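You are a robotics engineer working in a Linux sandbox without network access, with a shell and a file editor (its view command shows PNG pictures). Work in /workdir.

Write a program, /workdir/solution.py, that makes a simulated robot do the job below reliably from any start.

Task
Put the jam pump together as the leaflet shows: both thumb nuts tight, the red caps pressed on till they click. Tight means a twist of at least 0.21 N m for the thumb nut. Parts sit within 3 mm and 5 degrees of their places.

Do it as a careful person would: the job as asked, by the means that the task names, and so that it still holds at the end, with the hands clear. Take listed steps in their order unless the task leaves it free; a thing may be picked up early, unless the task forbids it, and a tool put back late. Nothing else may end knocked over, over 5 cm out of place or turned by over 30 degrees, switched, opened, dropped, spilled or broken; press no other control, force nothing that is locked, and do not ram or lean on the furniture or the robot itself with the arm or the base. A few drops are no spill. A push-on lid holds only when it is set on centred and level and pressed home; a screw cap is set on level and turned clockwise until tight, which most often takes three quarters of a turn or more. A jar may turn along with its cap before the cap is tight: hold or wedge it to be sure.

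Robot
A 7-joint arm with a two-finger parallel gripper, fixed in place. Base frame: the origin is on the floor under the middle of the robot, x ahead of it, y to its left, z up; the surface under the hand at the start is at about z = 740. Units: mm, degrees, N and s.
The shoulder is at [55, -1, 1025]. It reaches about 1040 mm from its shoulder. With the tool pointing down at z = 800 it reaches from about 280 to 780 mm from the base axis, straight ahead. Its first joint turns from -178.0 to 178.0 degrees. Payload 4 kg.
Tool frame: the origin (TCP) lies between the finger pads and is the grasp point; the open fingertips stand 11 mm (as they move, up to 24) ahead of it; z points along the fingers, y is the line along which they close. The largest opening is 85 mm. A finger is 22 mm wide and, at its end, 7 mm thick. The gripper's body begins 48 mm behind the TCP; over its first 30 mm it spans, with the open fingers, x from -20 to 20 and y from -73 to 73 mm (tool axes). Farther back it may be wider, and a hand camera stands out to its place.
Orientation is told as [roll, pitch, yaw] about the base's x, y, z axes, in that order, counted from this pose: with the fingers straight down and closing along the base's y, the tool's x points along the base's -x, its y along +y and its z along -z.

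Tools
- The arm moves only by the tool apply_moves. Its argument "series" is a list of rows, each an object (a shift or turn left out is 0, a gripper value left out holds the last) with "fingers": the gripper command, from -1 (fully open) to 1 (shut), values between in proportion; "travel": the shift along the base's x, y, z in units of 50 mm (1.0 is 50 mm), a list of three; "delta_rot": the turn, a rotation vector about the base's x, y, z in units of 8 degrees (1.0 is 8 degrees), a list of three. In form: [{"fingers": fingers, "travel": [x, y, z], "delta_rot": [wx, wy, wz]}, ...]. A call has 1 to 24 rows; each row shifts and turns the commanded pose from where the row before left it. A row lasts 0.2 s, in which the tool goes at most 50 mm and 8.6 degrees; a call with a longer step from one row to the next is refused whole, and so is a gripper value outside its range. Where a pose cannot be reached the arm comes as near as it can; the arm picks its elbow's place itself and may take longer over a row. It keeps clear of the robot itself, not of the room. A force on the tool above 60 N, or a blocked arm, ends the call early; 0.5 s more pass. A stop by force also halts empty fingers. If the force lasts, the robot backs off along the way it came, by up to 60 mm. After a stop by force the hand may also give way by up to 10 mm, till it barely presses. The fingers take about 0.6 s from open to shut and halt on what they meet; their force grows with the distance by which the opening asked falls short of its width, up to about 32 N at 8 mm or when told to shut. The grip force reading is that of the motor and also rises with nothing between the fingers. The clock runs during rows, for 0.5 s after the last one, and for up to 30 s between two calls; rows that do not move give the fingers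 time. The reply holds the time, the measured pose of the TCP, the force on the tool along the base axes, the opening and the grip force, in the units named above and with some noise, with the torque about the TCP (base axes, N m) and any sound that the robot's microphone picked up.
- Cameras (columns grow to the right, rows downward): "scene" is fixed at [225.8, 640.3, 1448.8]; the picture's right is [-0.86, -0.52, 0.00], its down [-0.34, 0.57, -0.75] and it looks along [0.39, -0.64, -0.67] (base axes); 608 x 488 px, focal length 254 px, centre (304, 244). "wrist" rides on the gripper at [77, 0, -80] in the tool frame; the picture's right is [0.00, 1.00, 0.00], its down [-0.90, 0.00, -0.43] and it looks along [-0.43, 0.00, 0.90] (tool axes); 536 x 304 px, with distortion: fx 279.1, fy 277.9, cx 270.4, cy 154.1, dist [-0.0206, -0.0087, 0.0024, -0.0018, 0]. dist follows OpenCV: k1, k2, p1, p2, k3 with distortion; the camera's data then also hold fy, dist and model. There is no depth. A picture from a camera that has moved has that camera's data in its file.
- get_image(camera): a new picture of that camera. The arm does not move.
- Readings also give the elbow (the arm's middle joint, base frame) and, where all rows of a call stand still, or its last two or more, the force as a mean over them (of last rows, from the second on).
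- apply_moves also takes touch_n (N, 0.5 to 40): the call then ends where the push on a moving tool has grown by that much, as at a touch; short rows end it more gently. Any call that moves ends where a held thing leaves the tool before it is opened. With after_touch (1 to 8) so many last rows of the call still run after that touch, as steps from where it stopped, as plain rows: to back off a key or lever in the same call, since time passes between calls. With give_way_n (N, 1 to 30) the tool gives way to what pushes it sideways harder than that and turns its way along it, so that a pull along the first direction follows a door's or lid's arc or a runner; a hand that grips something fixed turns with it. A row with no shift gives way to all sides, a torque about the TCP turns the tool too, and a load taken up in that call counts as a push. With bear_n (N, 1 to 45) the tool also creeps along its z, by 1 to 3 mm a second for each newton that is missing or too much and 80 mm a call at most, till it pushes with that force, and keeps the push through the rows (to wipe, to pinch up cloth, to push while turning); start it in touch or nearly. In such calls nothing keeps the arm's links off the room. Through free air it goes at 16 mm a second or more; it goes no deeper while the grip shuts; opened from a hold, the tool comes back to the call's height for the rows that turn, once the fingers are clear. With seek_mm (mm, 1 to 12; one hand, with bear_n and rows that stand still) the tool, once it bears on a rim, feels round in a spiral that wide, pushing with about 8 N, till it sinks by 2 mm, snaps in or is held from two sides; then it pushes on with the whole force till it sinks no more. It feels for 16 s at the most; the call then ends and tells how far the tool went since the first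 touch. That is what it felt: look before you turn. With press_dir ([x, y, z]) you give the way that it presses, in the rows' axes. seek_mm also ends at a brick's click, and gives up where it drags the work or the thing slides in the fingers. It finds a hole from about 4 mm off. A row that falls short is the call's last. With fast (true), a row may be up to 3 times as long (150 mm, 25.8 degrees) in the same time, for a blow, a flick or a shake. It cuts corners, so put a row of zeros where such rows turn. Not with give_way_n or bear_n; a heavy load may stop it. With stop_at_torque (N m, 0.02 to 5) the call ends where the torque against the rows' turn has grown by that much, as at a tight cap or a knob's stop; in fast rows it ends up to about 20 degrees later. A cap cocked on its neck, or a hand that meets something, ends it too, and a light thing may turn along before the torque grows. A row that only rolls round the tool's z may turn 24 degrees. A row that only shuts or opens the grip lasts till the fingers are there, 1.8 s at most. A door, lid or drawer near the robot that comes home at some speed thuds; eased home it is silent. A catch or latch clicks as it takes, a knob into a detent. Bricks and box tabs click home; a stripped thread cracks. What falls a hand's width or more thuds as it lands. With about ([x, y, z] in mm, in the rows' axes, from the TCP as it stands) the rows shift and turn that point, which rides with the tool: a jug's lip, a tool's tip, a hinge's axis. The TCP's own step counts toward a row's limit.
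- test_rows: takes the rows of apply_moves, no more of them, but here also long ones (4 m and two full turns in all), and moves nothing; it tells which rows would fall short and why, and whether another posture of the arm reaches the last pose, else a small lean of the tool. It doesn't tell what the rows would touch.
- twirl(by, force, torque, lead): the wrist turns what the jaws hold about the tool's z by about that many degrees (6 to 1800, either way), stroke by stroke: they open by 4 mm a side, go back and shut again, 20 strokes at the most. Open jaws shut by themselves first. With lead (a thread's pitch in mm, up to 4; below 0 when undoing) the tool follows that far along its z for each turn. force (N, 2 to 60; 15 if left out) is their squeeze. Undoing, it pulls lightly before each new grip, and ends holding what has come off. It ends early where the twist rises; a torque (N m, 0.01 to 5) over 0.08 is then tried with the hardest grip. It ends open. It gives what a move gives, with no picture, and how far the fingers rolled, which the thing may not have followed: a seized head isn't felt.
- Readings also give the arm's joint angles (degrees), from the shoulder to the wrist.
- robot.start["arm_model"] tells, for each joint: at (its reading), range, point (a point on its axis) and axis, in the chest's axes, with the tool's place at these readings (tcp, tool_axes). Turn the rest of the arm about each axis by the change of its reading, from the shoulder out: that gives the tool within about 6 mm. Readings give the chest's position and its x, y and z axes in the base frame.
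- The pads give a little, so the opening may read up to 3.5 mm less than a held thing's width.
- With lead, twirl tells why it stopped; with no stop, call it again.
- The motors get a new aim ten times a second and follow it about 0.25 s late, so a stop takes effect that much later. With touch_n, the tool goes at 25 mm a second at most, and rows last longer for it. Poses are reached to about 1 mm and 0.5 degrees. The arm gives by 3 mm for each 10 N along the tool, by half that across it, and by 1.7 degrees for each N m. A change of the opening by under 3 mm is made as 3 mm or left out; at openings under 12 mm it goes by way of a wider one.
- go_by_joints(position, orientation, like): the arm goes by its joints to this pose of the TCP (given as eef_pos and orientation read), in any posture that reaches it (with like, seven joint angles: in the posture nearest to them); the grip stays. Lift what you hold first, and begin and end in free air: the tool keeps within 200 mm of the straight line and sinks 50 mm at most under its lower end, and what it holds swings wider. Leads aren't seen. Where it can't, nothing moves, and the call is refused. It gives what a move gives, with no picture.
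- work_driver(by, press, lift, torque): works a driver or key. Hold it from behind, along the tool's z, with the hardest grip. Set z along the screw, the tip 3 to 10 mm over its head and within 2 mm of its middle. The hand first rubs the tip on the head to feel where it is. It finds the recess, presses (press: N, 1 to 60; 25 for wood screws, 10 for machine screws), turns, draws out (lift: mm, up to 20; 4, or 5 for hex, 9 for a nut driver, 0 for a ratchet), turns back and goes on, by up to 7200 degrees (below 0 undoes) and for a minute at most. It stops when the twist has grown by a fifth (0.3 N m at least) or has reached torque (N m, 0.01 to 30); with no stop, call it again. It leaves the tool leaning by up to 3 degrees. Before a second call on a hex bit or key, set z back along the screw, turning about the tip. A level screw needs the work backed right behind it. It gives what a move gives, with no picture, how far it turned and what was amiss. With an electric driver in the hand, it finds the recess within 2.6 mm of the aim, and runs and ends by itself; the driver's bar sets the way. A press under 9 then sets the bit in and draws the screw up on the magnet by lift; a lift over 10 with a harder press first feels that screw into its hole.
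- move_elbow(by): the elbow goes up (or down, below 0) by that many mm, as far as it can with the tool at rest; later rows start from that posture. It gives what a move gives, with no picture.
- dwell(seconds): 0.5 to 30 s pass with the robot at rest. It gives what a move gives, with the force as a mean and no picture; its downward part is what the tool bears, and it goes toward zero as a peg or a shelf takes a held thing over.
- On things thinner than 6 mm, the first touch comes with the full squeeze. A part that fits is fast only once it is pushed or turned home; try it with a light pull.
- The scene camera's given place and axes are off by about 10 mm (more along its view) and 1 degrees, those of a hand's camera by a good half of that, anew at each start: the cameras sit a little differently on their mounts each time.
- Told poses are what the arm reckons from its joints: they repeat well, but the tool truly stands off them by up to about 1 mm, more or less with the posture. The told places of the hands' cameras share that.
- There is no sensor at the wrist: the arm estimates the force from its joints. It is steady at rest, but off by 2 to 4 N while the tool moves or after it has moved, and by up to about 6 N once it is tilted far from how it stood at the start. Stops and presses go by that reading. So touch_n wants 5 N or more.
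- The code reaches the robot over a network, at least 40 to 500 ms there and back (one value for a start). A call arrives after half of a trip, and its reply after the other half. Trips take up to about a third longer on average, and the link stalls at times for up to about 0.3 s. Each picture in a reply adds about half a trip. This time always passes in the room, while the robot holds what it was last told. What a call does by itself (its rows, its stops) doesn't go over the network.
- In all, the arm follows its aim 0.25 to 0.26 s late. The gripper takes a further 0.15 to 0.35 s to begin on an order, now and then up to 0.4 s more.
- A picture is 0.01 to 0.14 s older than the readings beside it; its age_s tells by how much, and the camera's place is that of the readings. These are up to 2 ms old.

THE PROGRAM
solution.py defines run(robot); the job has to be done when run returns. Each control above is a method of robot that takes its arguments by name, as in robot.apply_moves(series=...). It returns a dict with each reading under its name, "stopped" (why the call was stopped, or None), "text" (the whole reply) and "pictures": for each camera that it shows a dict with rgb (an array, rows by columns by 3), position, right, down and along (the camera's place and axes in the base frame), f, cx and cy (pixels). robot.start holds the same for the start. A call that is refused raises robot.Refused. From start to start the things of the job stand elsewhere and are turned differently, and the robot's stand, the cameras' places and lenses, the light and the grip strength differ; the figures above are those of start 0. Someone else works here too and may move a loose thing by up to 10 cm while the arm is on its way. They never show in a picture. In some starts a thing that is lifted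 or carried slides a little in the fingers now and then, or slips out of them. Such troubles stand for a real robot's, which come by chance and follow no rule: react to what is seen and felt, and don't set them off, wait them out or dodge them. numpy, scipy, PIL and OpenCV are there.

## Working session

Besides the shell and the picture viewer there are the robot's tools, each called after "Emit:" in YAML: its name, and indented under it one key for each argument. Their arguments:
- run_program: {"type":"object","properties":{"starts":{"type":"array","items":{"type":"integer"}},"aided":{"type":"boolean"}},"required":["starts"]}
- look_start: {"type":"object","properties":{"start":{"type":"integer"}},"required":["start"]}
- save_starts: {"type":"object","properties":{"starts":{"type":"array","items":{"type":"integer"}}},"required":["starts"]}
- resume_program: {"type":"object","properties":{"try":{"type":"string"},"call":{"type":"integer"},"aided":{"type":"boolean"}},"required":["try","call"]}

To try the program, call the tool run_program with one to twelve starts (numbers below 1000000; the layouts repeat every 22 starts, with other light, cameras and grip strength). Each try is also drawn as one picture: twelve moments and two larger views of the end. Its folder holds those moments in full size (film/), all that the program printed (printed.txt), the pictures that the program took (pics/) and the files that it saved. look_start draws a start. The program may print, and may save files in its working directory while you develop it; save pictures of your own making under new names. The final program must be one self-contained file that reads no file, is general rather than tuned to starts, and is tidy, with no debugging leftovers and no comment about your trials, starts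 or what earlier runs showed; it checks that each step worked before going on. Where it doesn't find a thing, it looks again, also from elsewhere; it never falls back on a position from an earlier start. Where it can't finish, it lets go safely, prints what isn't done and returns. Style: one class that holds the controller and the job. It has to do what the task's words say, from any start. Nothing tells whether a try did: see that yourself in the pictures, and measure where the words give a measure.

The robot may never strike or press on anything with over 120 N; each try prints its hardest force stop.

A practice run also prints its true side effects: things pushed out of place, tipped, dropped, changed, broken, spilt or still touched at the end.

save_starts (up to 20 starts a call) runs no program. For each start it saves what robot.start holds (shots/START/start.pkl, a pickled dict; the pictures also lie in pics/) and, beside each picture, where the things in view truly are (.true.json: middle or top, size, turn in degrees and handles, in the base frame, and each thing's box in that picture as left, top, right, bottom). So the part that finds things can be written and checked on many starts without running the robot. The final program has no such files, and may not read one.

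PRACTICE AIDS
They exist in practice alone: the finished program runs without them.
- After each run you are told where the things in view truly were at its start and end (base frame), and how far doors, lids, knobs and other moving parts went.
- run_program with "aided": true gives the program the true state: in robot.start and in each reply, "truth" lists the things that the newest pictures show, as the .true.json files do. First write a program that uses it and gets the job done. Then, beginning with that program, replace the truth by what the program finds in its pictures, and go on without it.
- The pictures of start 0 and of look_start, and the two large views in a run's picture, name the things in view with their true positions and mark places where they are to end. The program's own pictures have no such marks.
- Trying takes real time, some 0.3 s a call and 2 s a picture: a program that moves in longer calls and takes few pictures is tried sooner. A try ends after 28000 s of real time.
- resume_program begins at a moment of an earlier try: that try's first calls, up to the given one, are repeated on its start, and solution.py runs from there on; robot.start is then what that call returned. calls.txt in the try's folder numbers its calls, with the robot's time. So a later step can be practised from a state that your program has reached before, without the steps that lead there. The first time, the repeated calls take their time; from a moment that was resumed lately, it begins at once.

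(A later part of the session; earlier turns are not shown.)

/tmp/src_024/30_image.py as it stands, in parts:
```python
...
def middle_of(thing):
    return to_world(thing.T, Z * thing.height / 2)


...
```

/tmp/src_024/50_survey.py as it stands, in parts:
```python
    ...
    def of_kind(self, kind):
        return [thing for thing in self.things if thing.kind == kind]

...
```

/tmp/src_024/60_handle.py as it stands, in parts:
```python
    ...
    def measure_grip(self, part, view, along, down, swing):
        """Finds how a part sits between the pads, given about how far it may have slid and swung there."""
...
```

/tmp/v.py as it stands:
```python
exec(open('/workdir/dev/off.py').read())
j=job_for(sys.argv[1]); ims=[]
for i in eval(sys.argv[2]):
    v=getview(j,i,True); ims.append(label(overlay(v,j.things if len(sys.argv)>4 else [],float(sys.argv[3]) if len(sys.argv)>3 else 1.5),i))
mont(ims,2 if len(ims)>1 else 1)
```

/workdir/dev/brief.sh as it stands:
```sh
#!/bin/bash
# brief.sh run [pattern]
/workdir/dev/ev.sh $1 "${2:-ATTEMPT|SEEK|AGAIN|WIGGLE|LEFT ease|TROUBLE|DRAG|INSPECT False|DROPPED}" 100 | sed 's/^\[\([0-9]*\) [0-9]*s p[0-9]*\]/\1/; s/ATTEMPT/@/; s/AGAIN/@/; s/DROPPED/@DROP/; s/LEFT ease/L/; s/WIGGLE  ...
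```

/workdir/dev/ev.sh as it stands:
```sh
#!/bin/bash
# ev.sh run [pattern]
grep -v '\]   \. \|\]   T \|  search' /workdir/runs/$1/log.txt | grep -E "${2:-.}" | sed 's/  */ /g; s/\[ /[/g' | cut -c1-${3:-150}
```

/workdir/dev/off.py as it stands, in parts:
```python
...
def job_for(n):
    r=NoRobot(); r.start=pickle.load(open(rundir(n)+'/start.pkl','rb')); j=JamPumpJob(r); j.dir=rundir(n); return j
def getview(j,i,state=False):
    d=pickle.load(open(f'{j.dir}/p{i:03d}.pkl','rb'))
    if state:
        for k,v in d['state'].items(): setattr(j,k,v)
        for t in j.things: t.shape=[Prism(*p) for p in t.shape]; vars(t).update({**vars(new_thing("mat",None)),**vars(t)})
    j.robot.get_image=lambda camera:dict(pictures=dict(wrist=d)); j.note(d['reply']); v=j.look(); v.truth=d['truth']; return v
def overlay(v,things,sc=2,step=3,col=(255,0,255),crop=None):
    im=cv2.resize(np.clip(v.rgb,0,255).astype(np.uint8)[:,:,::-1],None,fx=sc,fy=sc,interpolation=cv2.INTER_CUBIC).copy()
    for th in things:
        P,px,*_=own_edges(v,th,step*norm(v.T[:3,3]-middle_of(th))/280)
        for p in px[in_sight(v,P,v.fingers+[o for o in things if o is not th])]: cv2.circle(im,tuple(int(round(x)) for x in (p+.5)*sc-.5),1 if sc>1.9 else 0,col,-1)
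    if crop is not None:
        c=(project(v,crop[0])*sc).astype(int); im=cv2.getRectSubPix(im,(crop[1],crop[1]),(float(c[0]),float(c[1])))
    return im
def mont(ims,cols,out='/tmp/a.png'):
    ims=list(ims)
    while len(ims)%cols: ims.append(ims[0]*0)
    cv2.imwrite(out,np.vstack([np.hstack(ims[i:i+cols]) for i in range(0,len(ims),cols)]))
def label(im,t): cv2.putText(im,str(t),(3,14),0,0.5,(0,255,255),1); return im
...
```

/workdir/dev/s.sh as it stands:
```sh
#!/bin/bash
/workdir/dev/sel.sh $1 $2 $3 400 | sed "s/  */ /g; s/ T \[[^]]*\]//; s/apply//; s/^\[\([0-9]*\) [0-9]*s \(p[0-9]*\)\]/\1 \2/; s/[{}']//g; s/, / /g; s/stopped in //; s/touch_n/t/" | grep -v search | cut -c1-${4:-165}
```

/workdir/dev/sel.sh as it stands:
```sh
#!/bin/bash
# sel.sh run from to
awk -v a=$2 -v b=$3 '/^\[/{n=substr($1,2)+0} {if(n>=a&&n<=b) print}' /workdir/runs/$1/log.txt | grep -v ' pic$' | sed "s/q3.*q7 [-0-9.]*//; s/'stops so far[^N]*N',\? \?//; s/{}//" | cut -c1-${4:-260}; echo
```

Emit:
run_program:
  starts: [122,123,124,125,126,127,128,129,130,131,135,142]

```text
start 122: the program ran to its end; ended at 1185 s after 677 calls; force stops 0; side effects: none; picture: runs/025_start122/film.png
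truly, at the start (base frame, mm): seat plate middle [618.0, 119.0, 759.0], turned -90.0 degrees; clamp plate middle [706.0, 119.0, 759.0], turned -90.0 degrees; yoke bar middle [467.0, -107.0, 752.0], turned -48.0 degrees; check valve middle [586.0, 386.0, 760.0], turned -157.0 degrees; cylinder middle [486.0, 466.0, 775.0], turned -59.0 degrees; piston middle [631.0, 410.0, 802.0], turned -90.0 degrees; check valve middle [691.0, 305.0, 754.0], turned 120.0 degrees; cylinder middle [364.0, 196.0, 775.0], turned 40.0 degrees; piston middle [631.0, 350.0, 802.0], turned -90.0 degrees; check valve middle [543.0, 330.0, 760.0], turned 89.0 degrees; cylinder middle [383.0, 296.0, 775.0], turned -133.0 degrees; piston middle [631.0, 290.0, 802.0], turned -90.0 degrees; rod cap middle [372.0, 62.0, 748.0], turned -37.0 degrees; thumb nut middle [753.0, -121.0, 750.0], turned -34.0 degrees; thumb nut middle [419.0, 16.0, 750.0], turned -172.0 degrees; peg board middle [565.0, 350.0, 752.0], turned -90.0 degrees
truly, at the end (base frame, mm): seat plate middle [525.0, 101.0, 791.0], turned -90.0 degrees; clamp plate middle [525.0, 101.0, 861.0], turned -90.0 degrees; yoke bar middle [527.0, 101.0, 896.0], turned -90.0 degrees; cylinder middle [525.0, 51.0, 821.0], turned -59.0 degrees; cylinder middle [526.0, 151.0, 821.0], turned 25.0 degrees; cylinder middle [526.0, 101.0, 821.0], turned -149.0 degrees; rod cap middle [526.0, 151.0, 911.0], turned -33.0 degrees; rod cap middle [526.0, 51.0, 912.0], turned -172.0 degrees; rod cap middle [526.0, 101.0, 912.0], turned 64.0 degrees; thumb nut middle [525.0, 2.0, 876.0], turned -45.0 degrees; thumb nut middle [525.0, 198.0, 876.0], turned -179.0 degrees; plate rest middle [663.0, 119.0, 747.0], turned -90.0 degrees; parts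 board middle [553.0, -163.0, 743.0], turned -99.0 degrees; leaflet middle [866.0, 182.0, 873.0], turned -90.0 degrees; peg board middle [565.0, 350.0, 752.0], turned -90.0 degrees
While trying to fit a check valve: the part slipped out of the fingers.
The jam pump is together, the nuts are tight and the caps have clicked.
real 1673 cpu 137 pics 148 {'go_by_joints': 22, 'apply_moves': 1146, 'get_image': 149} 18:11:05

start 123: the program ran to its end; ended at 1134 s after 638 calls; force stops 0; side effects: none; picture: runs/025_start123/film.png
truly, at the start (base frame, mm): seat plate middle [626.0, 150.0, 759.0], turned -90.0 degrees; clamp plate middle [714.0, 150.0, 759.0], turned -90.0 degrees; yoke bar middle [751.0, -160.0, 749.0], turned -20.0 degrees; check valve middle [516.0, 533.0, 754.0], turned 82.0 degrees; cylinder middle [412.0, 468.0, 781.0], turned 126.0 degrees; piston middle [549.0, 469.0, 802.0], turned -89.0 degrees; check valve middle [699.0, 346.0, 754.0], turned 27.0 degrees; cylinder middle [348.0, 115.0, 775.0], turned 165.0 degrees; piston middle [550.0, 409.0, 802.0], turned -89.0 degrees; check valve middle [571.0, 259.0, 754.0], turned -25.0 degrees; cylinder middle [422.0, 205.0, 775.0], turned -16.0 degrees; piston middle [551.0, 349.0, 802.0], turned -89.0 degrees; rod cap middle [674.0, -37.0, 754.0], turned 137.0 degrees; rod cap middle [394.0, -105.0, 748.0], turned 104.0 degrees; rod cap middle [543.0, -227.0, 748.0], turned 167.0 degrees; thumb nut middle [410.0, 60.0, 750.0], turned -157.0 degrees
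truly, at the end (base frame, mm): seat plate middle [524.0, 150.0, 791.0], turned -90.0 degrees; clamp plate middle [525.0, 150.0, 861.0], turned -90.0 degrees; yoke bar middle [525.0, 150.0, 896.0], turned 91.0 degrees; cylinder middle [525.0, 100.0, 821.0], turned 36.0 degrees; cylinder middle [524.0, 150.0, 821.0], turned 180.0 degrees; cylinder middle [524.0, 200.0, 821.0], turned -16.0 degrees; rod cap middle [525.0, 150.0, 912.0], turned 151.0 degrees; rod cap middle [524.0, 201.0, 911.0], turned 149.0 degrees; rod cap middle [526.0, 100.0, 912.0], turned -162.0 degrees; thumb nut middle [525.0, 248.0, 876.0], turned -167.0 degrees; thumb nut middle [525.0, 52.0, 876.0], turned -159.0 degrees; plate rest middle [670.0, 150.0, 747.0], turned -90.0 degrees; parts board middle [607.0, -102.0, 743.0], turned -95.0 degrees; leaflet middle [863.0, 191.0, 873.0], turned -89.0 degrees; peg board middle [484.0, 407.0, 752.0], turned -89.0 degrees
The jam pump is together, the nuts are tight and the caps have clicked.
real 1631 cpu 133 pics 136 {'go_by_joints': 20, 'apply_moves': 1112, 'get_image': 133} 18:11:04

start 124: the program ran to its end; ended at 1117 s after 651 calls; force stops 0; side effects: none; picture: runs/025_start124/film.png
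truly, at the start (base frame, mm): seat plate middle [120.0, -632.0, 759.0], turned 177.0 degrees; clamp plate middle [116.0, -720.0, 759.0], turned 177.0 degrees; yoke bar middle [-243.0, -516.0, 746.0], turned -126.0 degrees; check valve middle [366.0, -402.0, 754.0], turned 138.0 degrees; cylinder middle [423.0, -539.0, 781.0], turned 96.0 degrees; piston middle [460.0, -631.0, 802.0], turned -180.0 degrees; check valve middle [506.0, -370.0, 754.0], turned 106.0 degrees; cylinder middle [297.0, -726.0, 775.0], turned 87.0 degrees; piston middle [400.0, -631.0, 802.0], turned -180.0 degrees; check valve middle [534.0, -571.0, 754.0], turned 77.0 degrees; cylinder middle [422.0, -706.0, 775.0], turned -173.0 degrees; piston middle [340.0, -631.0, 802.0], turned -180.0 degrees; rod cap middle [213.0, -444.0, 748.0], turned -52.0 degrees; rod cap middle [-26.0, -492.0, 754.0], turned 50.0 degrees; rod cap middle [-196.0, -680.0, 748.0], turned -161.0 degrees; thumb nut middle [112.0, -328.0, 750.0], turned 29.0 degrees
truly, at the end (base frame, mm): seat plate middle [150.0, -526.0, 791.0], turned 180.0 degrees; clamp plate middle [150.0, -526.0, 861.0], turned -180.0 degrees; yoke bar middle [150.0, -526.0, 896.0], turned 0.0 degrees; cylinder middle [150.0, -526.0, 821.0], turned 126.0 degrees; cylinder middle [199.0, -526.0, 821.0], turned 102.0 degrees; cylinder middle [100.0, -526.0, 821.0], turned -128.0 degrees; rod cap middle [200.0, -526.0, 911.0], turned -68.0 degrees; rod cap middle [150.0, -526.0, 911.0], turned 65.0 degrees; rod cap middle [100.0, -526.0, 911.0], turned -131.0 degrees; thumb nut middle [52.0, -525.0, 876.0], turned -14.0 degrees; thumb nut middle [248.0, -525.0, 876.0], turned 6.0 degrees; plate rest middle [118.0, -676.0, 747.0], turned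 177.0 degrees; parts board middle [-100.0, -565.0, 743.0], turned -180.0 degrees; leaflet middle [150.0, -874.0, 873.0], turned -180.0 degrees; peg board middle [400.0, -565.0, 752.0], turned -180.0 degrees
The jam pump is together, the nuts are tight and the caps have clicked.
real 1644 cpu 133 pics 136 {'go_by_joints': 17, 'apply_moves': 1138, 'get_image': 130} 18:11:09

start 125: the program ran to its end; ended at 1272 s after 648 calls; force stops 0; side effects: none; picture: runs/025_start125/film.png
truly, at the start (base frame, mm): seat plate middle [441.0, -513.0, 759.0], turned -139.0 degrees; clamp plate middle [499.0, -579.0, 759.0], turned -139.0 degrees; yoke bar middle [322.0, -732.0, 751.0], turned -169.0 degrees; check valve middle [720.0, -242.0, 754.0], turned 108.0 degrees; cylinder middle [654.0, -200.0, 757.0], turned 136.0 degrees; piston middle [666.0, -312.0, 802.0], turned -134.0 degrees; check valve middle [292.0, -226.0, 754.0], turned -164.0 degrees; cylinder middle [535.0, -352.0, 781.0], turned 45.0 degrees; piston middle [624.0, -355.0, 802.0], turned -134.0 degrees; check valve middle [690.0, -414.0, 754.0], turned -134.0 degrees; cylinder middle [599.0, -127.0, 775.0], turned 91.0 degrees; piston middle [582.0, -398.0, 802.0], turned -134.0 degrees; rod cap middle [346.0, -631.0, 748.0], turned -75.0 degrees; rod cap middle [314.0, -321.0, 748.0], turned -168.0 degrees; thumb nut middle [305.0, -405.0, 750.0], turned -39.0 degrees; thumb nut middle [147.0, -473.0, 750.0], turned -8.0 degrees
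truly, at the end (base frame, mm): seat plate middle [371.0, -442.0, 791.0], turned -135.0 degrees; clamp plate middle [372.0, -442.0, 861.0], turned -135.0 degrees; yoke bar middle [372.0, -443.0, 896.0], turned -135.0 degrees; cylinder middle [336.0, -477.0, 821.0], turned 120.0 degrees; cylinder middle [407.0, -407.0, 821.0], turned 15.0 degrees; cylinder middle [370.0, -442.0, 821.0], turned 76.0 degrees; rod cap middle [336.0, -477.0, 911.0], turned -17.0 degrees; rod cap middle [371.0, -442.0, 911.0], turned -60.0 degrees; rod cap middle [407.0, -407.0, 911.0], turned -168.0 degrees; thumb nut middle [440.0, -373.0, 876.0], turned -15.0 degrees; thumb nut middle [302.0, -511.0, 876.0], turned -18.0 degrees; plate rest middle [470.0, -546.0, 747.0], turned -139.0 degrees; parts board middle [223.0, -681.0, 743.0], turned -123.0 degrees; leaflet middle [618.0, -689.0, 873.0], turned -135.0 degrees; peg board middle [576.0, -309.0, 752.0], turned -134.0 degrees
The jam pump is together, the nuts are tight and the caps have clicked.
real 1802 cpu 150 pics 136 {'go_by_joints': 21, 'apply_moves': 1212, 'get_image': 154} 18:11:07

start 126: the program ran to its end; ended at 1197 s after 639 calls; force stops 0; side effects: none; picture: runs/025_start126/film.png
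truly, at the start (base frame, mm): seat plate middle [622.0, 53.0, 759.0], turned -92.0 degrees; clamp plate middle [710.0, 51.0, 759.0], turned -92.0 degrees; yoke bar middle [734.0, -164.0, 746.0], turned -95.0 degrees; check valve middle [717.0, 360.0, 754.0], turned -61.0 degrees; cylinder middle [369.0, 18.0, 775.0], turned 3.0 degrees; piston middle [612.0, 363.0, 802.0], turned -89.0 degrees; check valve middle [678.0, 262.0, 754.0], turned 106.0 degrees; cylinder middle [554.0, 438.0, 775.0], turned -83.0 degrees; piston middle [613.0, 303.0, 802.0], turned -89.0 degrees; check valve middle [416.0, 81.0, 754.0], turned 71.0 degrees; cylinder middle [404.0, 415.0, 775.0], turned 48.0 degrees; piston middle [614.0, 243.0, 802.0], turned -89.0 degrees; rod cap middle [415.0, -108.0, 748.0], turned -174.0 degrees; rod cap middle [517.0, -172.0, 754.0], turned 148.0 degrees; rod cap middle [587.0, -349.0, 748.0], turned 25.0 degrees; thumb nut middle [399.0, -62.0, 750.0], turned 27.0 degrees
truly, at the end (base frame, mm): seat plate middle [524.0, 50.0, 791.0], turned -90.0 degrees; clamp plate middle [525.0, 49.0, 861.0], turned -90.0 degrees; yoke bar middle [525.0, 50.0, 896.0], turned -90.0 degrees; cylinder middle [523.0, 101.0, 821.0], turned -44.0 degrees; cylinder middle [524.0, -1.0, 821.0], turned -84.0 degrees; cylinder middle [524.0, 50.0, 821.0], turned 3.0 degrees; rod cap middle [524.0, 100.0, 911.0], turned -128.0 degrees; rod cap middle [525.0, 50.0, 912.0], turned 179.0 degrees; rod cap middle [524.0, -1.0, 911.0], turned 55.0 degrees; thumb nut middle [525.0, 148.0, 876.0], turned 28.0 degrees; thumb nut middle [525.0, -48.0, 876.0], turned -101.0 degrees; plate rest middle [667.0, 52.0, 747.0], turned -92.0 degrees; parts board middle [565.0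, -200.0, 743.0], turned -90.0 degrees; leaflet middle [874.0, 50.0, 873.0], turned -90.0 degrees; peg board middle [547.0, 301.0, 752.0], turned -89.0 degrees
While trying to fit a cylinder: the part slipped out of the fingers.
The jam pump is together, the nuts are tight and the caps have clicked.
real 1696 cpu 148 pics 143 {'go_by_joints': 18, 'apply_moves': 1122, 'get_image': 146} 18:11:53

start 127: the program ran to its end; ended at 1128 s after 621 calls; force stops 0; side effects: none; picture: runs/025_start127/film.png
truly, at the start (base frame, mm): seat plate middle [690.0, -115.0, 759.0], turned -92.0 degrees; clamp plate middle [770.0, -108.0, 759.0], turned -86.0 degrees; yoke bar middle [612.0, -414.0, 751.0], turned -88.0 degrees; check valve middle [669.0, 277.0, 754.0], turned 24.0 degrees; cylinder middle [481.0, 132.0, 775.0], turned -127.0 degrees; piston middle [681.0, 210.0, 802.0], turned -90.0 degrees; check valve middle [542.0, 286.0, 754.0], turned -103.0 degrees; cylinder middle [650.0, 15.0, 757.0], turned -2.0 degrees; piston middle [681.0, 150.0, 802.0], turned -90.0 degrees; check valve middle [845.0, 203.0, 754.0], turned 44.0 degrees; cylinder middle [407.0, 10.0, 775.0], turned 136.0 degrees; piston middle [681.0, 90.0, 802.0], turned -90.0 degrees; rod cap middle [468.0, -117.0, 748.0], turned 130.0 degrees; rod cap middle [484.0, -205.0, 748.0], turned -163.0 degrees; rod cap middle [788.0, -393.0, 748.0], turned -42.0 degrees; thumb nut middle [683.0, -265.0, 750.0], turned 118.0 degrees
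truly, at the end (base frame, mm): seat plate middle [574.0, -100.0, 791.0], turned -90.0 degrees; clamp plate middle [575.0, -100.0, 861.0], turned -90.0 degrees; yoke bar middle [575.0, -100.0, 896.0], turned -89.0 degrees; cylinder middle [575.0, -150.0, 821.0], turned -111.0 degrees; cylinder middle [574.0, -99.0, 821.0], turned -60.0 degrees; cylinder middle [575.0, -50.0, 821.0], turned 136.0 degrees; rod cap middle [576.0, -51.0, 911.0], turned 146.0 degrees; rod cap middle [574.0, -99.0, 911.0], turned -148.0 degrees; rod cap middle [576.0, -150.0, 911.0], turned -27.0 degrees; thumb nut middle [575.0, -198.0, 876.0], turned 100.0 degrees; thumb nut middle [575.0, -2.0, 876.0], turned -173.0 degrees; plate rest middle [726.0, -111.0, 747.0], turned -86.0 degrees; parts board middle [508.0, -336.0, 743.0], turned -85.0 degrees; leaflet middle [924.0, -100.0, 873.0], turned -90.0 degrees; peg board middle [615.0, 150.0, 752.0], turned -90.0 degrees
The jam pump is together, the nuts are tight and the caps have clicked.
real 1670 cpu 155 pics 136 {'go_by_joints': 17, 'apply_moves': 1082, 'get_image': 140} 18:11:53

start 128: the program ran to its end; ended at 1273 s after 729 calls; force stops 0; side effects: none; picture: runs/025_start128/film.png
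truly, at the start (base frame, mm): seat plate middle [626.0, 0.0, 759.0], turned -90.0 degrees; clamp plate middle [714.0, 0.0, 759.0], turned -90.0 degrees; yoke bar middle [686.0, -204.0, 752.0], turned 137.0 degrees; check valve middle [526.0, 398.0, 754.0], turned -119.0 degrees; cylinder middle [589.0, 171.0, 764.0], turned -17.0 degrees; piston middle [631.0, 310.0, 802.0], turned -90.0 degrees; check valve middle [578.0, 374.0, 754.0], turned -107.0 degrees; cylinder middle [387.0, 268.0, 775.0], turned 141.0 degrees; piston middle [631.0, 250.0, 802.0], turned -90.0 degrees; check valve middle [714.0, 315.0, 754.0], turned -13.0 degrees; cylinder middle [426.0, 123.0, 757.0], turned 86.0 degrees; piston middle [633.0, 191.0, 802.0], turned -87.0 degrees; rod cap middle [463.0, -314.0, 748.0], turned 158.0 degrees; rod cap middle [375.0, -51.0, 748.0], turned 43.0 degrees; rod cap middle [616.0, -391.0, 748.0], turned -175.0 degrees; thumb nut middle [493.0, -201.0, 753.0], turned 31.0 degrees
truly, at the end (base frame, mm): seat plate middle [526.0, 0.0, 791.0], turned -90.0 degrees; clamp plate middle [525.0, 0.0, 861.0], turned -90.0 degrees; yoke bar middle [526.0, 0.0, 896.0], turned 90.0 degrees; cylinder middle [526.0, 1.0, 821.0], turned 147.0 degrees; cylinder middle [525.0, -49.0, 821.0], turned 66.0 degrees; cylinder middle [525.0, 49.0, 821.0], turned 105.0 degrees; rod cap middle [526.0, 1.0, 912.0], turned -3.0 degrees; rod cap middle [525.0, 50.0, 912.0], turned 59.0 degrees; rod cap middle [525.0, -50.0, 911.0], turned -146.0 degrees; thumb nut middle [525.0, 98.0, 876.0], turned -72.0 degrees; thumb nut middle [525.0, -98.0, 876.0], turned -148.0 degrees; plate rest middle [670.0, 0.0, 747.0], turned -90.0 degrees; parts board middle [597.0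, -269.0, 743.0], turned -80.0 degrees; leaflet middle [866.0, -66.0, 873.0], turned -89.0 degrees; peg board middle [565.0, 250.0, 752.0], turned -90.0 degrees
While trying to fit a rod cap: the part is not seen in its place.
The jam pump is together, the nuts are tight and the caps have clicked.
real 1849 cpu 179 pics 150 {'go_by_joints': 23, 'apply_moves': 1236, 'get_image': 138} 18:11:51

start 129: the program ran to its end; ended at 1293 s after 690 calls; force stops 0; side effects: none; picture: runs/025_start129/film.png
truly, at the start (base frame, mm): seat plate middle [407.0, -549.0, 759.0], turned -135.0 degrees; clamp plate middle [469.0, -611.0, 759.0], turned -135.0 degrees; yoke bar middle [99.0, -830.0, 746.0], turned 166.0 degrees; check valve middle [284.0, -303.0, 754.0], turned -14.0 degrees; cylinder middle [588.0, -457.0, 775.0], turned 80.0 degrees; piston middle [622.0, -320.0, 802.0], turned -149.0 degrees; check valve middle [542.0, -238.0, 760.0], turned 44.0 degrees; cylinder middle [631.0, -187.0, 757.0], turned 121.0 degrees; piston middle [570.0, -351.0, 802.0], turned -149.0 degrees; check valve middle [635.0, -408.0, 754.0], turned -119.0 degrees; cylinder middle [715.0, -442.0, 775.0], turned -49.0 degrees; piston middle [519.0, -382.0, 802.0], turned -149.0 degrees; rod cap middle [296.0, -599.0, 749.0], turned 45.0 degrees; rod cap middle [255.0, -487.0, 751.0], turned 87.0 degrees; rod cap middle [67.0, -666.0, 751.0], turned 170.0 degrees; thumb nut middle [88.0, -502.0, 750.0], turned -37.0 degrees
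truly, at the end (base frame, mm): seat plate middle [336.0, -477.0, 791.0], turned -135.0 degrees; clamp plate middle [336.0, -478.0, 861.0], turned -135.0 degrees; yoke bar middle [337.0, -478.0, 896.0], turned -135.0 degrees; cylinder middle [371.0, -442.0, 821.0], turned 95.0 degrees; cylinder middle [337.0, -478.0, 821.0], turned -29.0 degrees; cylinder middle [301.0, -513.0, 821.0], turned 11.0 degrees; rod cap middle [336.0, -477.0, 911.0], turned 64.0 degrees; rod cap middle [371.0, -442.0, 911.0], turned -167.0 degrees; rod cap middle [301.0, -513.0, 911.0], turned -134.0 degrees; thumb nut middle [266.0, -547.0, 876.0], turned -56.0 degrees; thumb nut middle [405.0, -408.0, 876.0], turned 42.0 degrees; plate rest middle [438.0, -580.0, 747.0], turned -135.0 degrees; parts board middle [181.0, -713.0, 743.0], turned -139.0 degrees; leaflet middle [582.0, -724.0, 873.0], turned -135.0 degrees
The jam pump is together, the nuts are tight and the caps have clicked.
real 1816 cpu 181 pics 145 {'go_by_joints': 17, 'apply_moves': 1176, 'get_image': 147} 18:11:26

start 130: the program ran to its end; ended at 1285 s after 643 calls; force stops 0; side effects: none; picture: runs/025_start130/film.png
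truly, at the start (base frame, mm): seat plate middle [549.0, -407.0, 759.0], turned -135.0 degrees; clamp plate middle [611.0, -470.0, 759.0], turned -135.0 degrees; yoke bar middle [193.0, -613.0, 746.0], turned 102.0 degrees; check valve middle [635.0, -14.0, 754.0], turned 33.0 degrees; cylinder middle [498.0, -75.0, 775.0], turned -147.0 degrees; piston middle [771.0, -192.0, 802.0], turned -135.0 degrees; check valve middle [561.0, -165.0, 751.0], turned -123.0 degrees; cylinder middle [780.0, -85.0, 775.0], turned -110.0 degrees; piston middle [729.0, -234.0, 802.0], turned -135.0 degrees; check valve middle [738.0, -382.0, 754.0], turned -21.0 degrees; cylinder middle [773.0, -330.0, 775.0], turned 164.0 degrees; piston middle [687.0, -277.0, 802.0], turned -135.0 degrees; rod cap middle [458.0, -219.0, 748.0], turned 171.0 degrees; rod cap middle [428.0, -578.0, 754.0], turned -6.0 degrees; rod cap middle [308.0, -365.0, 748.0], turned 44.0 degrees; thumb nut middle [264.0, -332.0, 750.0], turned 8.0 degrees
truly, at the end (base frame, mm): seat plate middle [477.0, -336.0, 791.0], turned -135.0 degrees; clamp plate middle [478.0, -336.0, 861.0], turned -135.0 degrees; yoke bar middle [478.0, -337.0, 896.0], turned -135.0 degrees; cylinder middle [512.0, -301.0, 821.0], turned -165.0 degrees; cylinder middle [442.0, -373.0, 821.0], turned -93.0 degrees; cylinder middle [478.0, -336.0, 821.0], turned 164.0 degrees; rod cap middle [478.0, -337.0, 911.0], turned 156.0 degrees; rod cap middle [442.0, -373.0, 911.0], turned 10.0 degrees; rod cap middle [513.0, -301.0, 911.0], turned 59.0 degrees; thumb nut middle [547.0, -267.0, 876.0], turned 10.0 degrees; thumb nut middle [408.0, -405.0, 876.0], turned -19.0 degrees; plate rest middle [580.0, -439.0, 747.0], turned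 -135.0 degrees; parts board middle [384.0, -591.0, 743.0], turned -144.0 degrees; leaflet middle [727.0, -576.0, 873.0], turned -135.0 degrees; peg board middle [682.0, -188.0, 752.0], turned -135.0 degrees
The jam pump is together, the nuts are tight and the caps have clicked.
real 1755 cpu 139 pics 140 {'go_by_joints': 21, 'apply_moves': 1201, 'get_image': 156} 18:11:28

start 131: the program ran to its end; ended at 1293 s after 752 calls; force stops 0; side effects: none; picture: runs/025_start131/film.png
truly, at the start (base frame, mm): seat plate middle [681.0, 11.0, 759.0], turned -93.0 degrees; clamp plate middle [769.0, 7.0, 759.0], turned -93.0 degrees; yoke bar middle [758.0, -290.0, 750.0], turned -145.0 degrees; check valve middle [634.0, 135.0, 751.0], turned 93.0 degrees; cylinder middle [352.0, 194.0, 775.0], turned -137.0 degrees; piston middle [681.0, 310.0, 802.0], turned -90.0 degrees; check valve middle [753.0, 172.0, 754.0], turned -102.0 degrees; cylinder middle [799.0, 370.0, 775.0], turned 24.0 degrees; piston middle [681.0, 250.0, 802.0], turned -90.0 degrees; check valve middle [773.0, 296.0, 754.0], turned 57.0 degrees; cylinder middle [578.0, 185.0, 781.0], turned -123.0 degrees; piston middle [681.0, 190.0, 802.0], turned -90.0 degrees; rod cap middle [672.0, -215.0, 754.0], turned 111.0 degrees; rod cap middle [451.0, -384.0, 748.0], turned -137.0 degrees; rod cap middle [493.0, -359.0, 748.0], turned -163.0 degrees; thumb nut middle [443.0, -254.0, 750.0], turned 34.0 degrees
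truly, at the end (base frame, mm): seat plate middle [576.0, 0.0, 791.0], turned -90.0 degrees; clamp plate middle [576.0, -1.0, 861.0], turned -90.0 degrees; yoke bar middle [576.0, 0.0, 896.0], turned -90.0 degrees; cylinder middle [576.0, 0.0, 821.0], turned -138.0 degrees; cylinder middle [577.0, -49.0, 821.0], turned 72.0 degrees; cylinder middle [576.0, 50.0, 821.0], turned -137.0 degrees; piston middle [576.0, 50.0, 854.0], turned -101.0 degrees; rod cap middle [576.0, 50.0, 911.0], turned 141.0 degrees; rod cap middle [576.0, -50.0, 911.0], turned -122.0 degrees; rod cap middle [576.0, 0.0, 911.0], turned -118.0 degrees; thumb nut middle [575.0, 98.0, 876.0], turned 43.0 degrees; thumb nut middle [575.0, -98.0, 876.0], turned -86.0 degrees; plate rest middle [725.0, 9.0, 747.0], turned -93.0 degrees; parts board middle [629.0, -250.0, 743.0], turned -90.0 degrees; leaflet middle [924.0, 0.0, 873.0], turned -90.0 degrees; peg board middle [615.0, 250.0, 752.0], turned -90.0 degrees
While trying to fit a cylinder: the fingers met something on their way in.
The jam pump is together, the nuts are tight and the caps have clicked.
real 1886 cpu 148 pics 147 {'go_by_joints': 17, 'apply_moves': 1309, 'get_image': 142} 18:11:29

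start 135: the program ran to its end; ended at 1294 s after 624 calls; force stops 0; side effects: none; picture: runs/025_start135/film.png
truly, at the start (base frame, mm): seat plate middle [438.0, -515.0, 759.0], turned -134.0 degrees; clamp plate middle [502.0, -575.0, 759.0], turned -134.0 degrees; yoke bar middle [-8.0, -611.0, 746.0], turned 127.0 degrees; check valve middle [622.0, -152.0, 754.0], turned 124.0 degrees; cylinder middle [678.0, -415.0, 775.0], turned -75.0 degrees; piston middle [665.0, -298.0, 802.0], turned -135.0 degrees; check valve middle [278.0, -451.0, 751.0], turned 114.0 degrees; cylinder middle [382.0, -302.0, 758.0], turned -126.0 degrees; piston middle [623.0, -340.0, 802.0], turned -135.0 degrees; check valve middle [702.0, -266.0, 754.0], turned 126.0 degrees; cylinder middle [540.0, -289.0, 781.0], turned 62.0 degrees; piston middle [580.0, -383.0, 802.0], turned -135.0 degrees; rod cap middle [420.0, -253.0, 748.0], turned -150.0 degrees; rod cap middle [326.0, -773.0, 748.0], turned -91.0 degrees; rod cap middle [86.0, -371.0, 748.0], turned 42.0 degrees; thumb nut middle [162.0, -614.0, 756.0], turned 135.0 degrees
truly, at the end (base frame, mm): seat plate middle [371.0, -443.0, 791.0], turned -135.0 degrees; clamp plate middle [370.0, -442.0, 861.0], turned -135.0 degrees; yoke bar middle [371.0, -444.0, 896.0], turned -135.0 degrees; cylinder middle [336.0, -478.0, 821.0], turned -45.0 degrees; cylinder middle [406.0, -407.0, 821.0], turned 147.0 degrees; cylinder middle [371.0, -443.0, 821.0], turned 62.0 degrees; rod cap middle [406.0, -407.0, 911.0], turned -165.0 degrees; rod cap middle [336.0, -478.0, 911.0], turned -76.0 degrees; rod cap middle [370.0, -443.0, 911.0], turned 72.0 degrees; thumb nut middle [302.0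, -511.0, 876.0], turned 114.0 degrees; thumb nut middle [440.0, -373.0, 876.0], turned 174.0 degrees; plate rest middle [470.0, -545.0, 747.0], turned -134.0 degrees; parts board middle [249.0, -655.0, 743.0], turned -127.0 degrees; leaflet middle [618.0, -689.0, 873.0], turned -135.0 degrees; peg board middle [576.0, -294.0, 752.0], turned -135.0 degrees
The jam pump is together, the nuts are tight and the caps have clicked.
real 1742 cpu 152 pics 138 {'go_by_joints': 16, 'apply_moves': 1146, 'get_image': 162} 18:11:30

start 142: the program ran to its end; ended at 1198 s after 639 calls; force stops 0; side effects: none; picture: runs/025_start142/film.png
truly, at the start (base frame, mm): seat plate middle [398.0, -565.0, 759.0], turned -139.0 degrees; clamp plate middle [455.0, -631.0, 759.0], turned -139.0 degrees; yoke bar middle [-10.0, -717.0, 746.0], turned -108.0 degrees; check valve middle [712.0, -444.0, 754.0], turned -127.0 degrees; cylinder middle [398.0, -185.0, 775.0], turned 127.0 degrees; piston middle [630.0, -333.0, 802.0], turned -135.0 degrees; check valve middle [469.0, -94.0, 754.0], turned -19.0 degrees; cylinder middle [430.0, -382.0, 781.0], turned 131.0 degrees; piston middle [588.0, -375.0, 802.0], turned -135.0 degrees; check valve middle [559.0, -482.0, 754.0], turned -50.0 degrees; cylinder middle [361.0, -333.0, 775.0], turned -59.0 degrees; piston middle [545.0, -418.0, 802.0], turned -135.0 degrees; rod cap middle [318.0, -830.0, 748.0], turned -170.0 degrees; thumb nut middle [141.0, -590.0, 756.0], turned 82.0 degrees; thumb nut middle [271.0, -712.0, 756.0], turned -57.0 degrees; orange plug middle [653.0, -145.0, 747.0], turned 134.0 degrees
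truly, at the end (base frame, mm): seat plate middle [337.0, -478.0, 791.0], turned -135.0 degrees; clamp plate middle [336.0, -478.0, 861.0], turned -135.0 degrees; yoke bar middle [337.0, -479.0, 896.0], turned -135.0 degrees; rod cap middle [372.0, -443.0, 911.0], turned 124.0 degrees; rod cap middle [302.0, -513.0, 911.0], turned -145.0 degrees; rod cap middle [336.0, -478.0, 911.0], turned 175.0 degrees; thumb nut middle [405.0, -408.0, 876.0], turned 79.0 degrees; thumb nut middle [267.0, -547.0, 876.0], turned -100.0 degrees; plate rest middle [427.0, -598.0, 747.0], turned -139.0 degrees; parts board middle [190.0, -663.0, 743.0], turned -140.0 degrees; leaflet middle [582.0, -724.0, 873.0], turned -135.0 degrees; peg board middle [541.0, -329.0, 752.0], turned -135.0 degrees
The jam pump is together, the nuts are tight and the caps have clicked.
real 1640 cpu 130 pics 136 {'go_by_joints': 16, 'apply_moves': 1113, 'get_image': 139} 18:11:49
```

```bash
cd /workdir; for r in runs/025_*; do n=$(basename $r); echo "== $n $(dev/ev.sh $n REVIEW | awk '{printf $NF" "}')"; dev/brief.sh $n | grep . ; done
```

```text
== 025_start122 1 1 1 
23 @ seat plate 45 L 1.8
105 check valve 118 TROUBLE the part slipped out of the fingers
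595 rod cap 599 NOT rod
== 025_start123 1 1 1 
== 025_start124 1 1 1 
== 025_start125 1 1 1 
== 025_start126 1 1 1 
124 cylinder 137 TROUBLE the part slipped out of the fingers
== 025_start127 1 1 1 
== 025_start128 1 1 1 
629 rod cap 650 W2.4 167.1 s-0.1 651 L 2.2 656 TROUBLE the part is not seen in its place
== 025_start129 1 1 1 
362 thumb nut 381 W2.4 137.9 s2.4 382 L 2.3
531 yoke bar 542 L 2.6
588 rod cap 592 DRAG rod cap [295.38 -599.49 749.08] ax94.7 h125.7 q0.40f
615 rod cap 635 L 2.4
== 025_start130 1 1 1 
32 @ seat plate 55 L 1.7
== 025_start131 1 1 1 
197 cylinder 207 TROUBLE the fingers met something on their way in
207 cylinder 218 L 2.5
335 thumb nut 350 L 5.1 350 TROUBLE not lowered 351 L 4.9 358 W2.4 139.4 s-0.1 360 W3.6 136.9 s2.4
== 025_start135 1 1 1 
262 clamp plate 286 L 2.2
== 025_start142 1 1 1 
```

View /workdir/runs/025_start142/film.png

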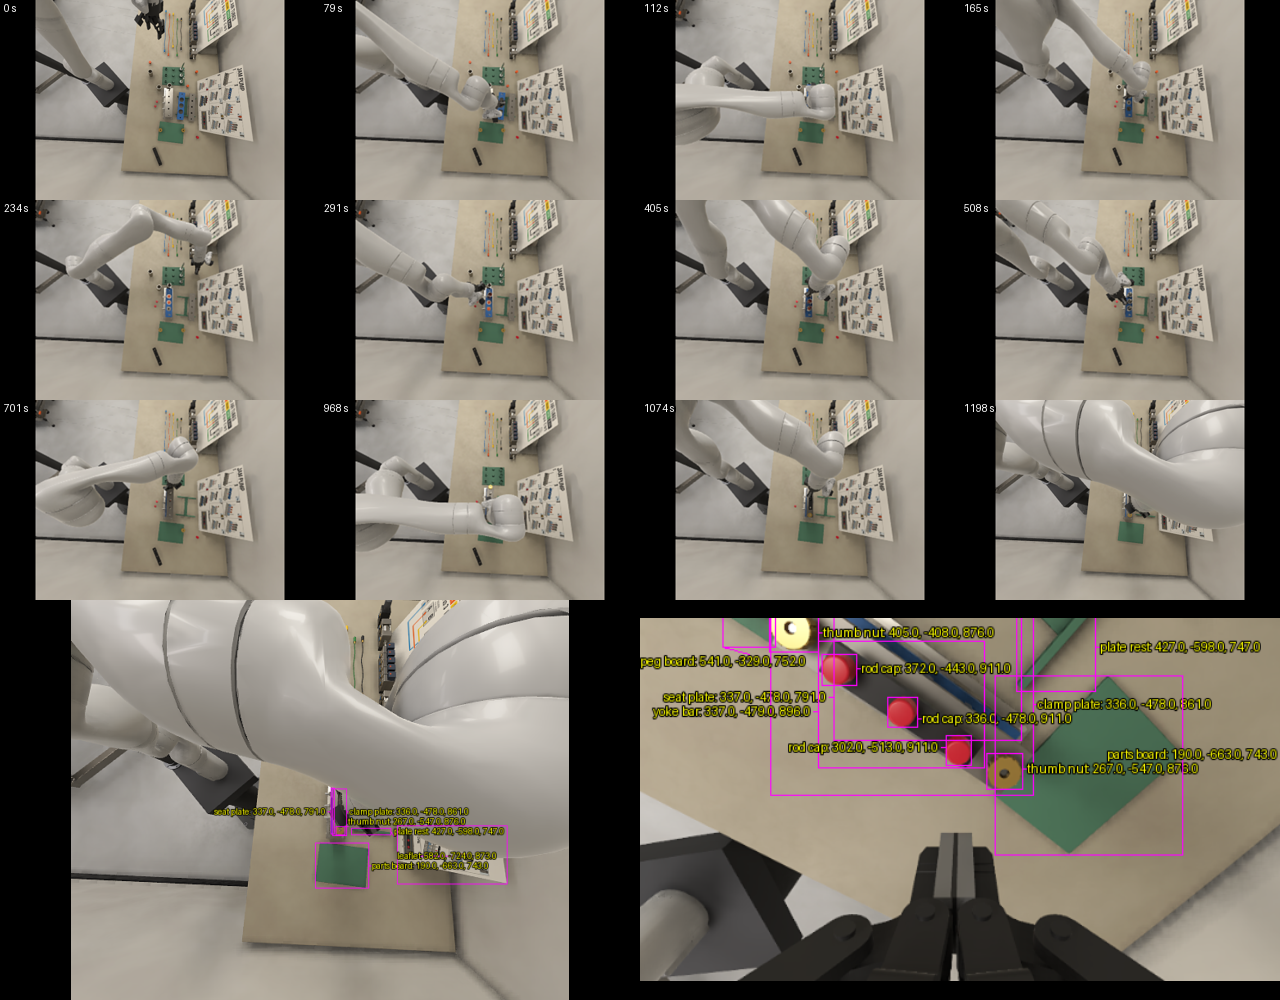

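```bash
cd /workdir; dev/ev.sh 025_start128 . 170 | awk -F'[[ ]' '$2>=629 && $2<=690'; echo; dev/ev.sh 025_start131 . 170 | awk -F'[[ ]' '($2>=197 && $2<=222)||($2>=335&&$2<=366)'; python3 /tmp/v.py 025_start142 "[127,135]" 1
```

```text
[629 1114s p129] ATTEMPT rod cap
[633 1122s p131] INSPECT True rod cap [395.91 -351.62 749.11] ax96.3 h41.8 q0.68f 
[633 1122s p131] PLAN rod cap 1s cost 14.4 grip [-10.71 0. 26. ] pitch 70 drop 2 span 18 q [-64. 49. -0. 94. -34. 50. -48.]
[635 1126s p132] SEEN [0.5 1. 0. ] 
[640 1131s p133] GRIP 0 d [-1.93 0.14 0.95] rot [0. -0. -0.] q [-0.12] 
[644 1141s p134] GRIP 3 d [0.26 0.24 2.06] rot [0. -0. -0.] q [-0.1] 
[650 1151s p134] WIGGLE 2.4 at 167.1 sank -0.1
[651 1152s p134] LEFT ease 2.2
[656 1158s p136] CHECK rod cap [525.93 -1.07 910.11] ax0.0 h-90.0 q-0.63L [0.43 0.59 0. ] 
[656 1158s p136] TROUBLE the part is not seen in its place
[656 1158s p136] ATTEMPT rod cap
[660 1164s p138] INSPECT True rod cap [525.56 -22.19 911.52] ax92.6 h82.3 q0.55f 
[660 1164s p138] PLAN rod cap 11s cost 11.6 grip [-0.2 0. 32.9] pitch -20 drop 2 span 18 q [-38. 57. -0. 83. -53. 96. 147.]
[662 1182s p139] SEEN [0. 0. 0.] 
[667 1187s p140] GRIP 0 d [0.15 -0.05 0.5 ] rot [0. 0. -0.] q [0.07] 
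[670 1192s p141] GRIP 3 d [-0.04 -0.13 -0.09] rot [0. 0. -0.] q [0.03] 
[680 1204s p143] CHECK rod cap [526.22 -0.59 911.29] ax3.4 h-90.1 q0.25L [0.19 1.29 1.19] 
[685 1212s p143] LEFT 6.6 of 12.0

[197 369s p60] CHECK cylinde [576.94 0.48 820.46] ax0.0 h-89.9 q0.42L [-0.14 1.17 0. ] 
[197 369s p60] ATTEMPT cylinder
[201 377s p62] INSPECT True cylinde [799.51 370.89 774.46] ax0.0 h0.0 q0.54L 
[201 377s p62] PLAN cylinder 0s cost 3.0 grip [-20.5 0. 46.49] pitch 30 drop 1 span 36 q [22. 68. 0. 46. -18. 40. 34.]
[203 382s p63] SEEN [-0.5 -1. 0. ] 
[206 386s p63] LEFT 8.3 of 40.0
[207 387s p63] TROUBLE the fingers met something on their way in
[207 387s p63] ATTEMPT cylinder
[211 393s p65] INSPECT True cylinde [799.3 370.58 774.46] ax0.0 h0.0 q0.57L 
[211 393s p65] PLAN cylinder 0s cost 3.7 grip [-26. 0. 56.01] pitch 30 drop 1 span 36 q [22. 67. 0. 46. -17. 41. 33.]
[213 398s p66] SEEN [-0.5 -0.5 0. ] 
[217 403s p67] GRIP 0 d [0.17 0.21 0.1 ] rot [-0. 0. -0.] q [0.2] 
[218 405s p67] LEFT ease 2.5
[220 410s p68] GRIP 3 d [0.92 -0.11 -1.16] rot [-0. -0. 0.] q [0.18] 
[335 597s p104] CHECK clamp p [576.28 -0.34 860.96] ax0.0 h-89.9 q0.25L [0.68 0.5 0. ] 
[335 597s p104] ATTEMPT thumb nut
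[339 606s p106] INSPECT True thumb n [442.75 -253.75 749.01] ax3.1 h0.0 q0.48f 
[339 606s p106] PLAN thumb nut 0s cost 1.0 grip [-0. 0. 29.06] pitch 0 drop 8 span 29 q [-34. 44. -0. 100. -0. 40. -11.]
[341 611s p107] SEEN [0. 0.5 0. ] 
[345 615s p108] GRIP 0 d [-0.88 -0.14 0.04] rot [0. 0. 0.] q [0.14] 
[348 621s p109] GRIP 3 d [-1.01 -0.09 1.55] rot [0. 0. -0.] q [0.21] 
[350 623s p109] LEFT ease 5.1
[350 623s p109] TROUBLE not lowered
[351 625s p109] LEFT ease 4.9
[354 626s p110] GRIP 3 d [-0.03 -0.02 -0.16] rot [0. 0. 0.] q [0.27] 
[358 635s p110] WIGGLE 2.4 at 139.4 sank -0.1
[360 641s p110] WIGGLE 3.6 at 136.9 sank 2.4
[366 649s p112] CHECK thumb n [575.83 98.66 883.46] ax0.0 h-89.9 q0.47L [-0.33 0.2 7.5 ] 
```

View /tmp/a.png

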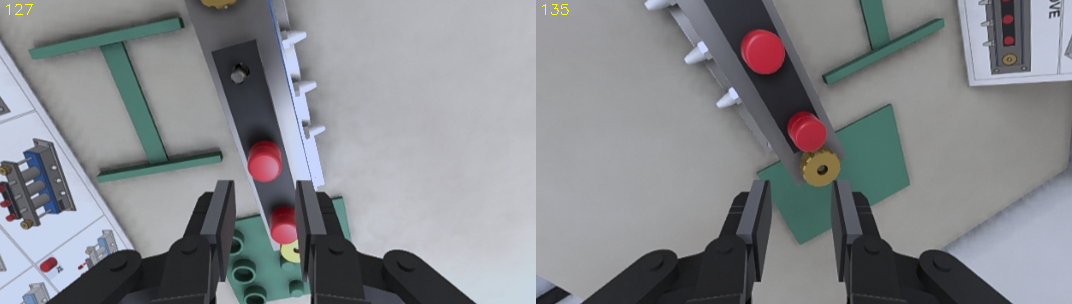

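```bash
cd /workdir && cat dev/grip.py; cat > /tmp/t.py <<'EOF'
exec(open('/workdir/dev/off.py').read())
j=job_for('025_start128'); ims=[]
for i in (132,133,134):
    v=getview(j,i,True)
    p=j.held or [t for t in j.of_kind('rod cap') if not t.fitted][0]
    if i>132: p.T=j.tool@p.grip
    ims.append(label(overlay(v,[p],4,crop=(middle_of(p),360)),i))
    if i>132:
        j.measure_grip(p,v,**(dict(along=2,down=0,swing=0) if i==133 else dict(along=.5,down=2.5,swing=0)))
        ims.append(label(overlay(v,[p],4,crop=(middle_of(p),360)),f'{i} fit'))
mont(ims,3)
EOF
python3 /tmp/t.py; dev/s.sh 025_start128 644 654 | cut -c1-170
```

```text
exec(open('/workdir/dev/off.py').read())
k,n=map(int,sys.argv[2].split('/')); exec(sys.argv[3]); c=0
for run in sorted(r.split('/')[-1] for r in [r for r in glob.glob('/workdir/runs/01[3-9]_*') if not r.endswith('014_start2')]+glob.glob('/workdir/runs/02[02-9]*')):
    j=None
    for l in open(rundir(run)+'/log.txt'):
        m=re.match(r'\[\d+ \d+s p(\d+)\] GRIP 3 .*ERR',l)
        if not m: continue
        c+=1
        if c%n!=k: continue
        j=j or job_for(run); i=int(m[1])-1
        d=pickle.load(open(f'{j.dir}/p{i:03d}.pkl','rb'))
        if not re.search(sys.argv[1],d['state']['held'].kind) or run<'016' and d['state']['held'].kind=='thumb nut': continue
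        v=getview(j,i,True); p=j.held
        for t in j.things:
            if t.kind in SHAPES: t.shape=SHAPES[t.kind]
        p.T=j.tool@p.grip; t=min([t for t in v.truth if t['name']==p.kind],key=lambda t:norm(t['centre']-middle_of(p)))
        def err():
            a=angle(p.T[:3,2],Z); b=t['tilt']
            if len(p.shape)==1: a,b=min(a,180-a),min(b,180-b)
            return np.r_[middle_of(p)-t['centre'],a-b]
        if norm(err()[:3])>30: continue
        e0=err(); j.travel=lambda T:None; j.look=lambda:v; j.carry(p,p.T); del j.look; e1=err()
        print(run[1:3]+'_'+run[9:],i,p.kind[:5].replace(' ',''),*np.round(np.r_[e0,e1],1),flush=True)
644 p134 GRIP 3 d [0.26 0.24 2.06] rot [ 0. -0. -0.] q [-0.1] 
645 p134 .  1 [526.3 -23.3 936.3] [0.0 70.1 -90.2] F [-0.1 1.8 0. ] gap 18.7 39.6 
646 p134 .  1 [524.8 -24.2 936.4] [0.2 70.0 -89.7] F [1.2 2.3 0.1] gap 18.7 39.6 
647 p134 .  1 [526.3 -23.2 935.9] [0.1 70.0 -89.7] F [ 0. 1.9 -0.2] gap 18.7 39.6 
648 p134 .  1 [524.8 -23.7 937.0] [0.1 70.1 -90.2] F [ 0.6 1.5 -2.2] gap 18.7 39.3 
649 p134 .  3 t: 7.0 [525.4 -23.8 928.3] [0.1 70.1 -90.2] F [0.4 2.1 0.3] gap 18.7 39.7 row 3: "TOUCH"
650 p134 .  24 [525.5 -22.8 928.4] [0.2 70.3 -90.1] F [0.5 0.1 3.3] gap 18.7 40.1 
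650 p134 WIGGLE 2.4 at 167.1 sank -0.1
651 p134 .  1 t: 7.0 [525.4 -22.9 928.2] [0.5 70.5 -89.8] F [-0.1 0. 5.7] gap 18.7 39.6 
651 p134 LEFT ease 2.2
652 p134 .  1 [525.4 -22.9 928.1] [0.4 70.6 -89.9] F [-0.38 -0.41 -0.6 ] gap 27.3 0.0 
653 p134 .  3 [525.0 -61.5 938.6] [-0.4 70.1 -90.6] F [ 0.5 1.2 -1.5] gap 27.3 0.1 
```

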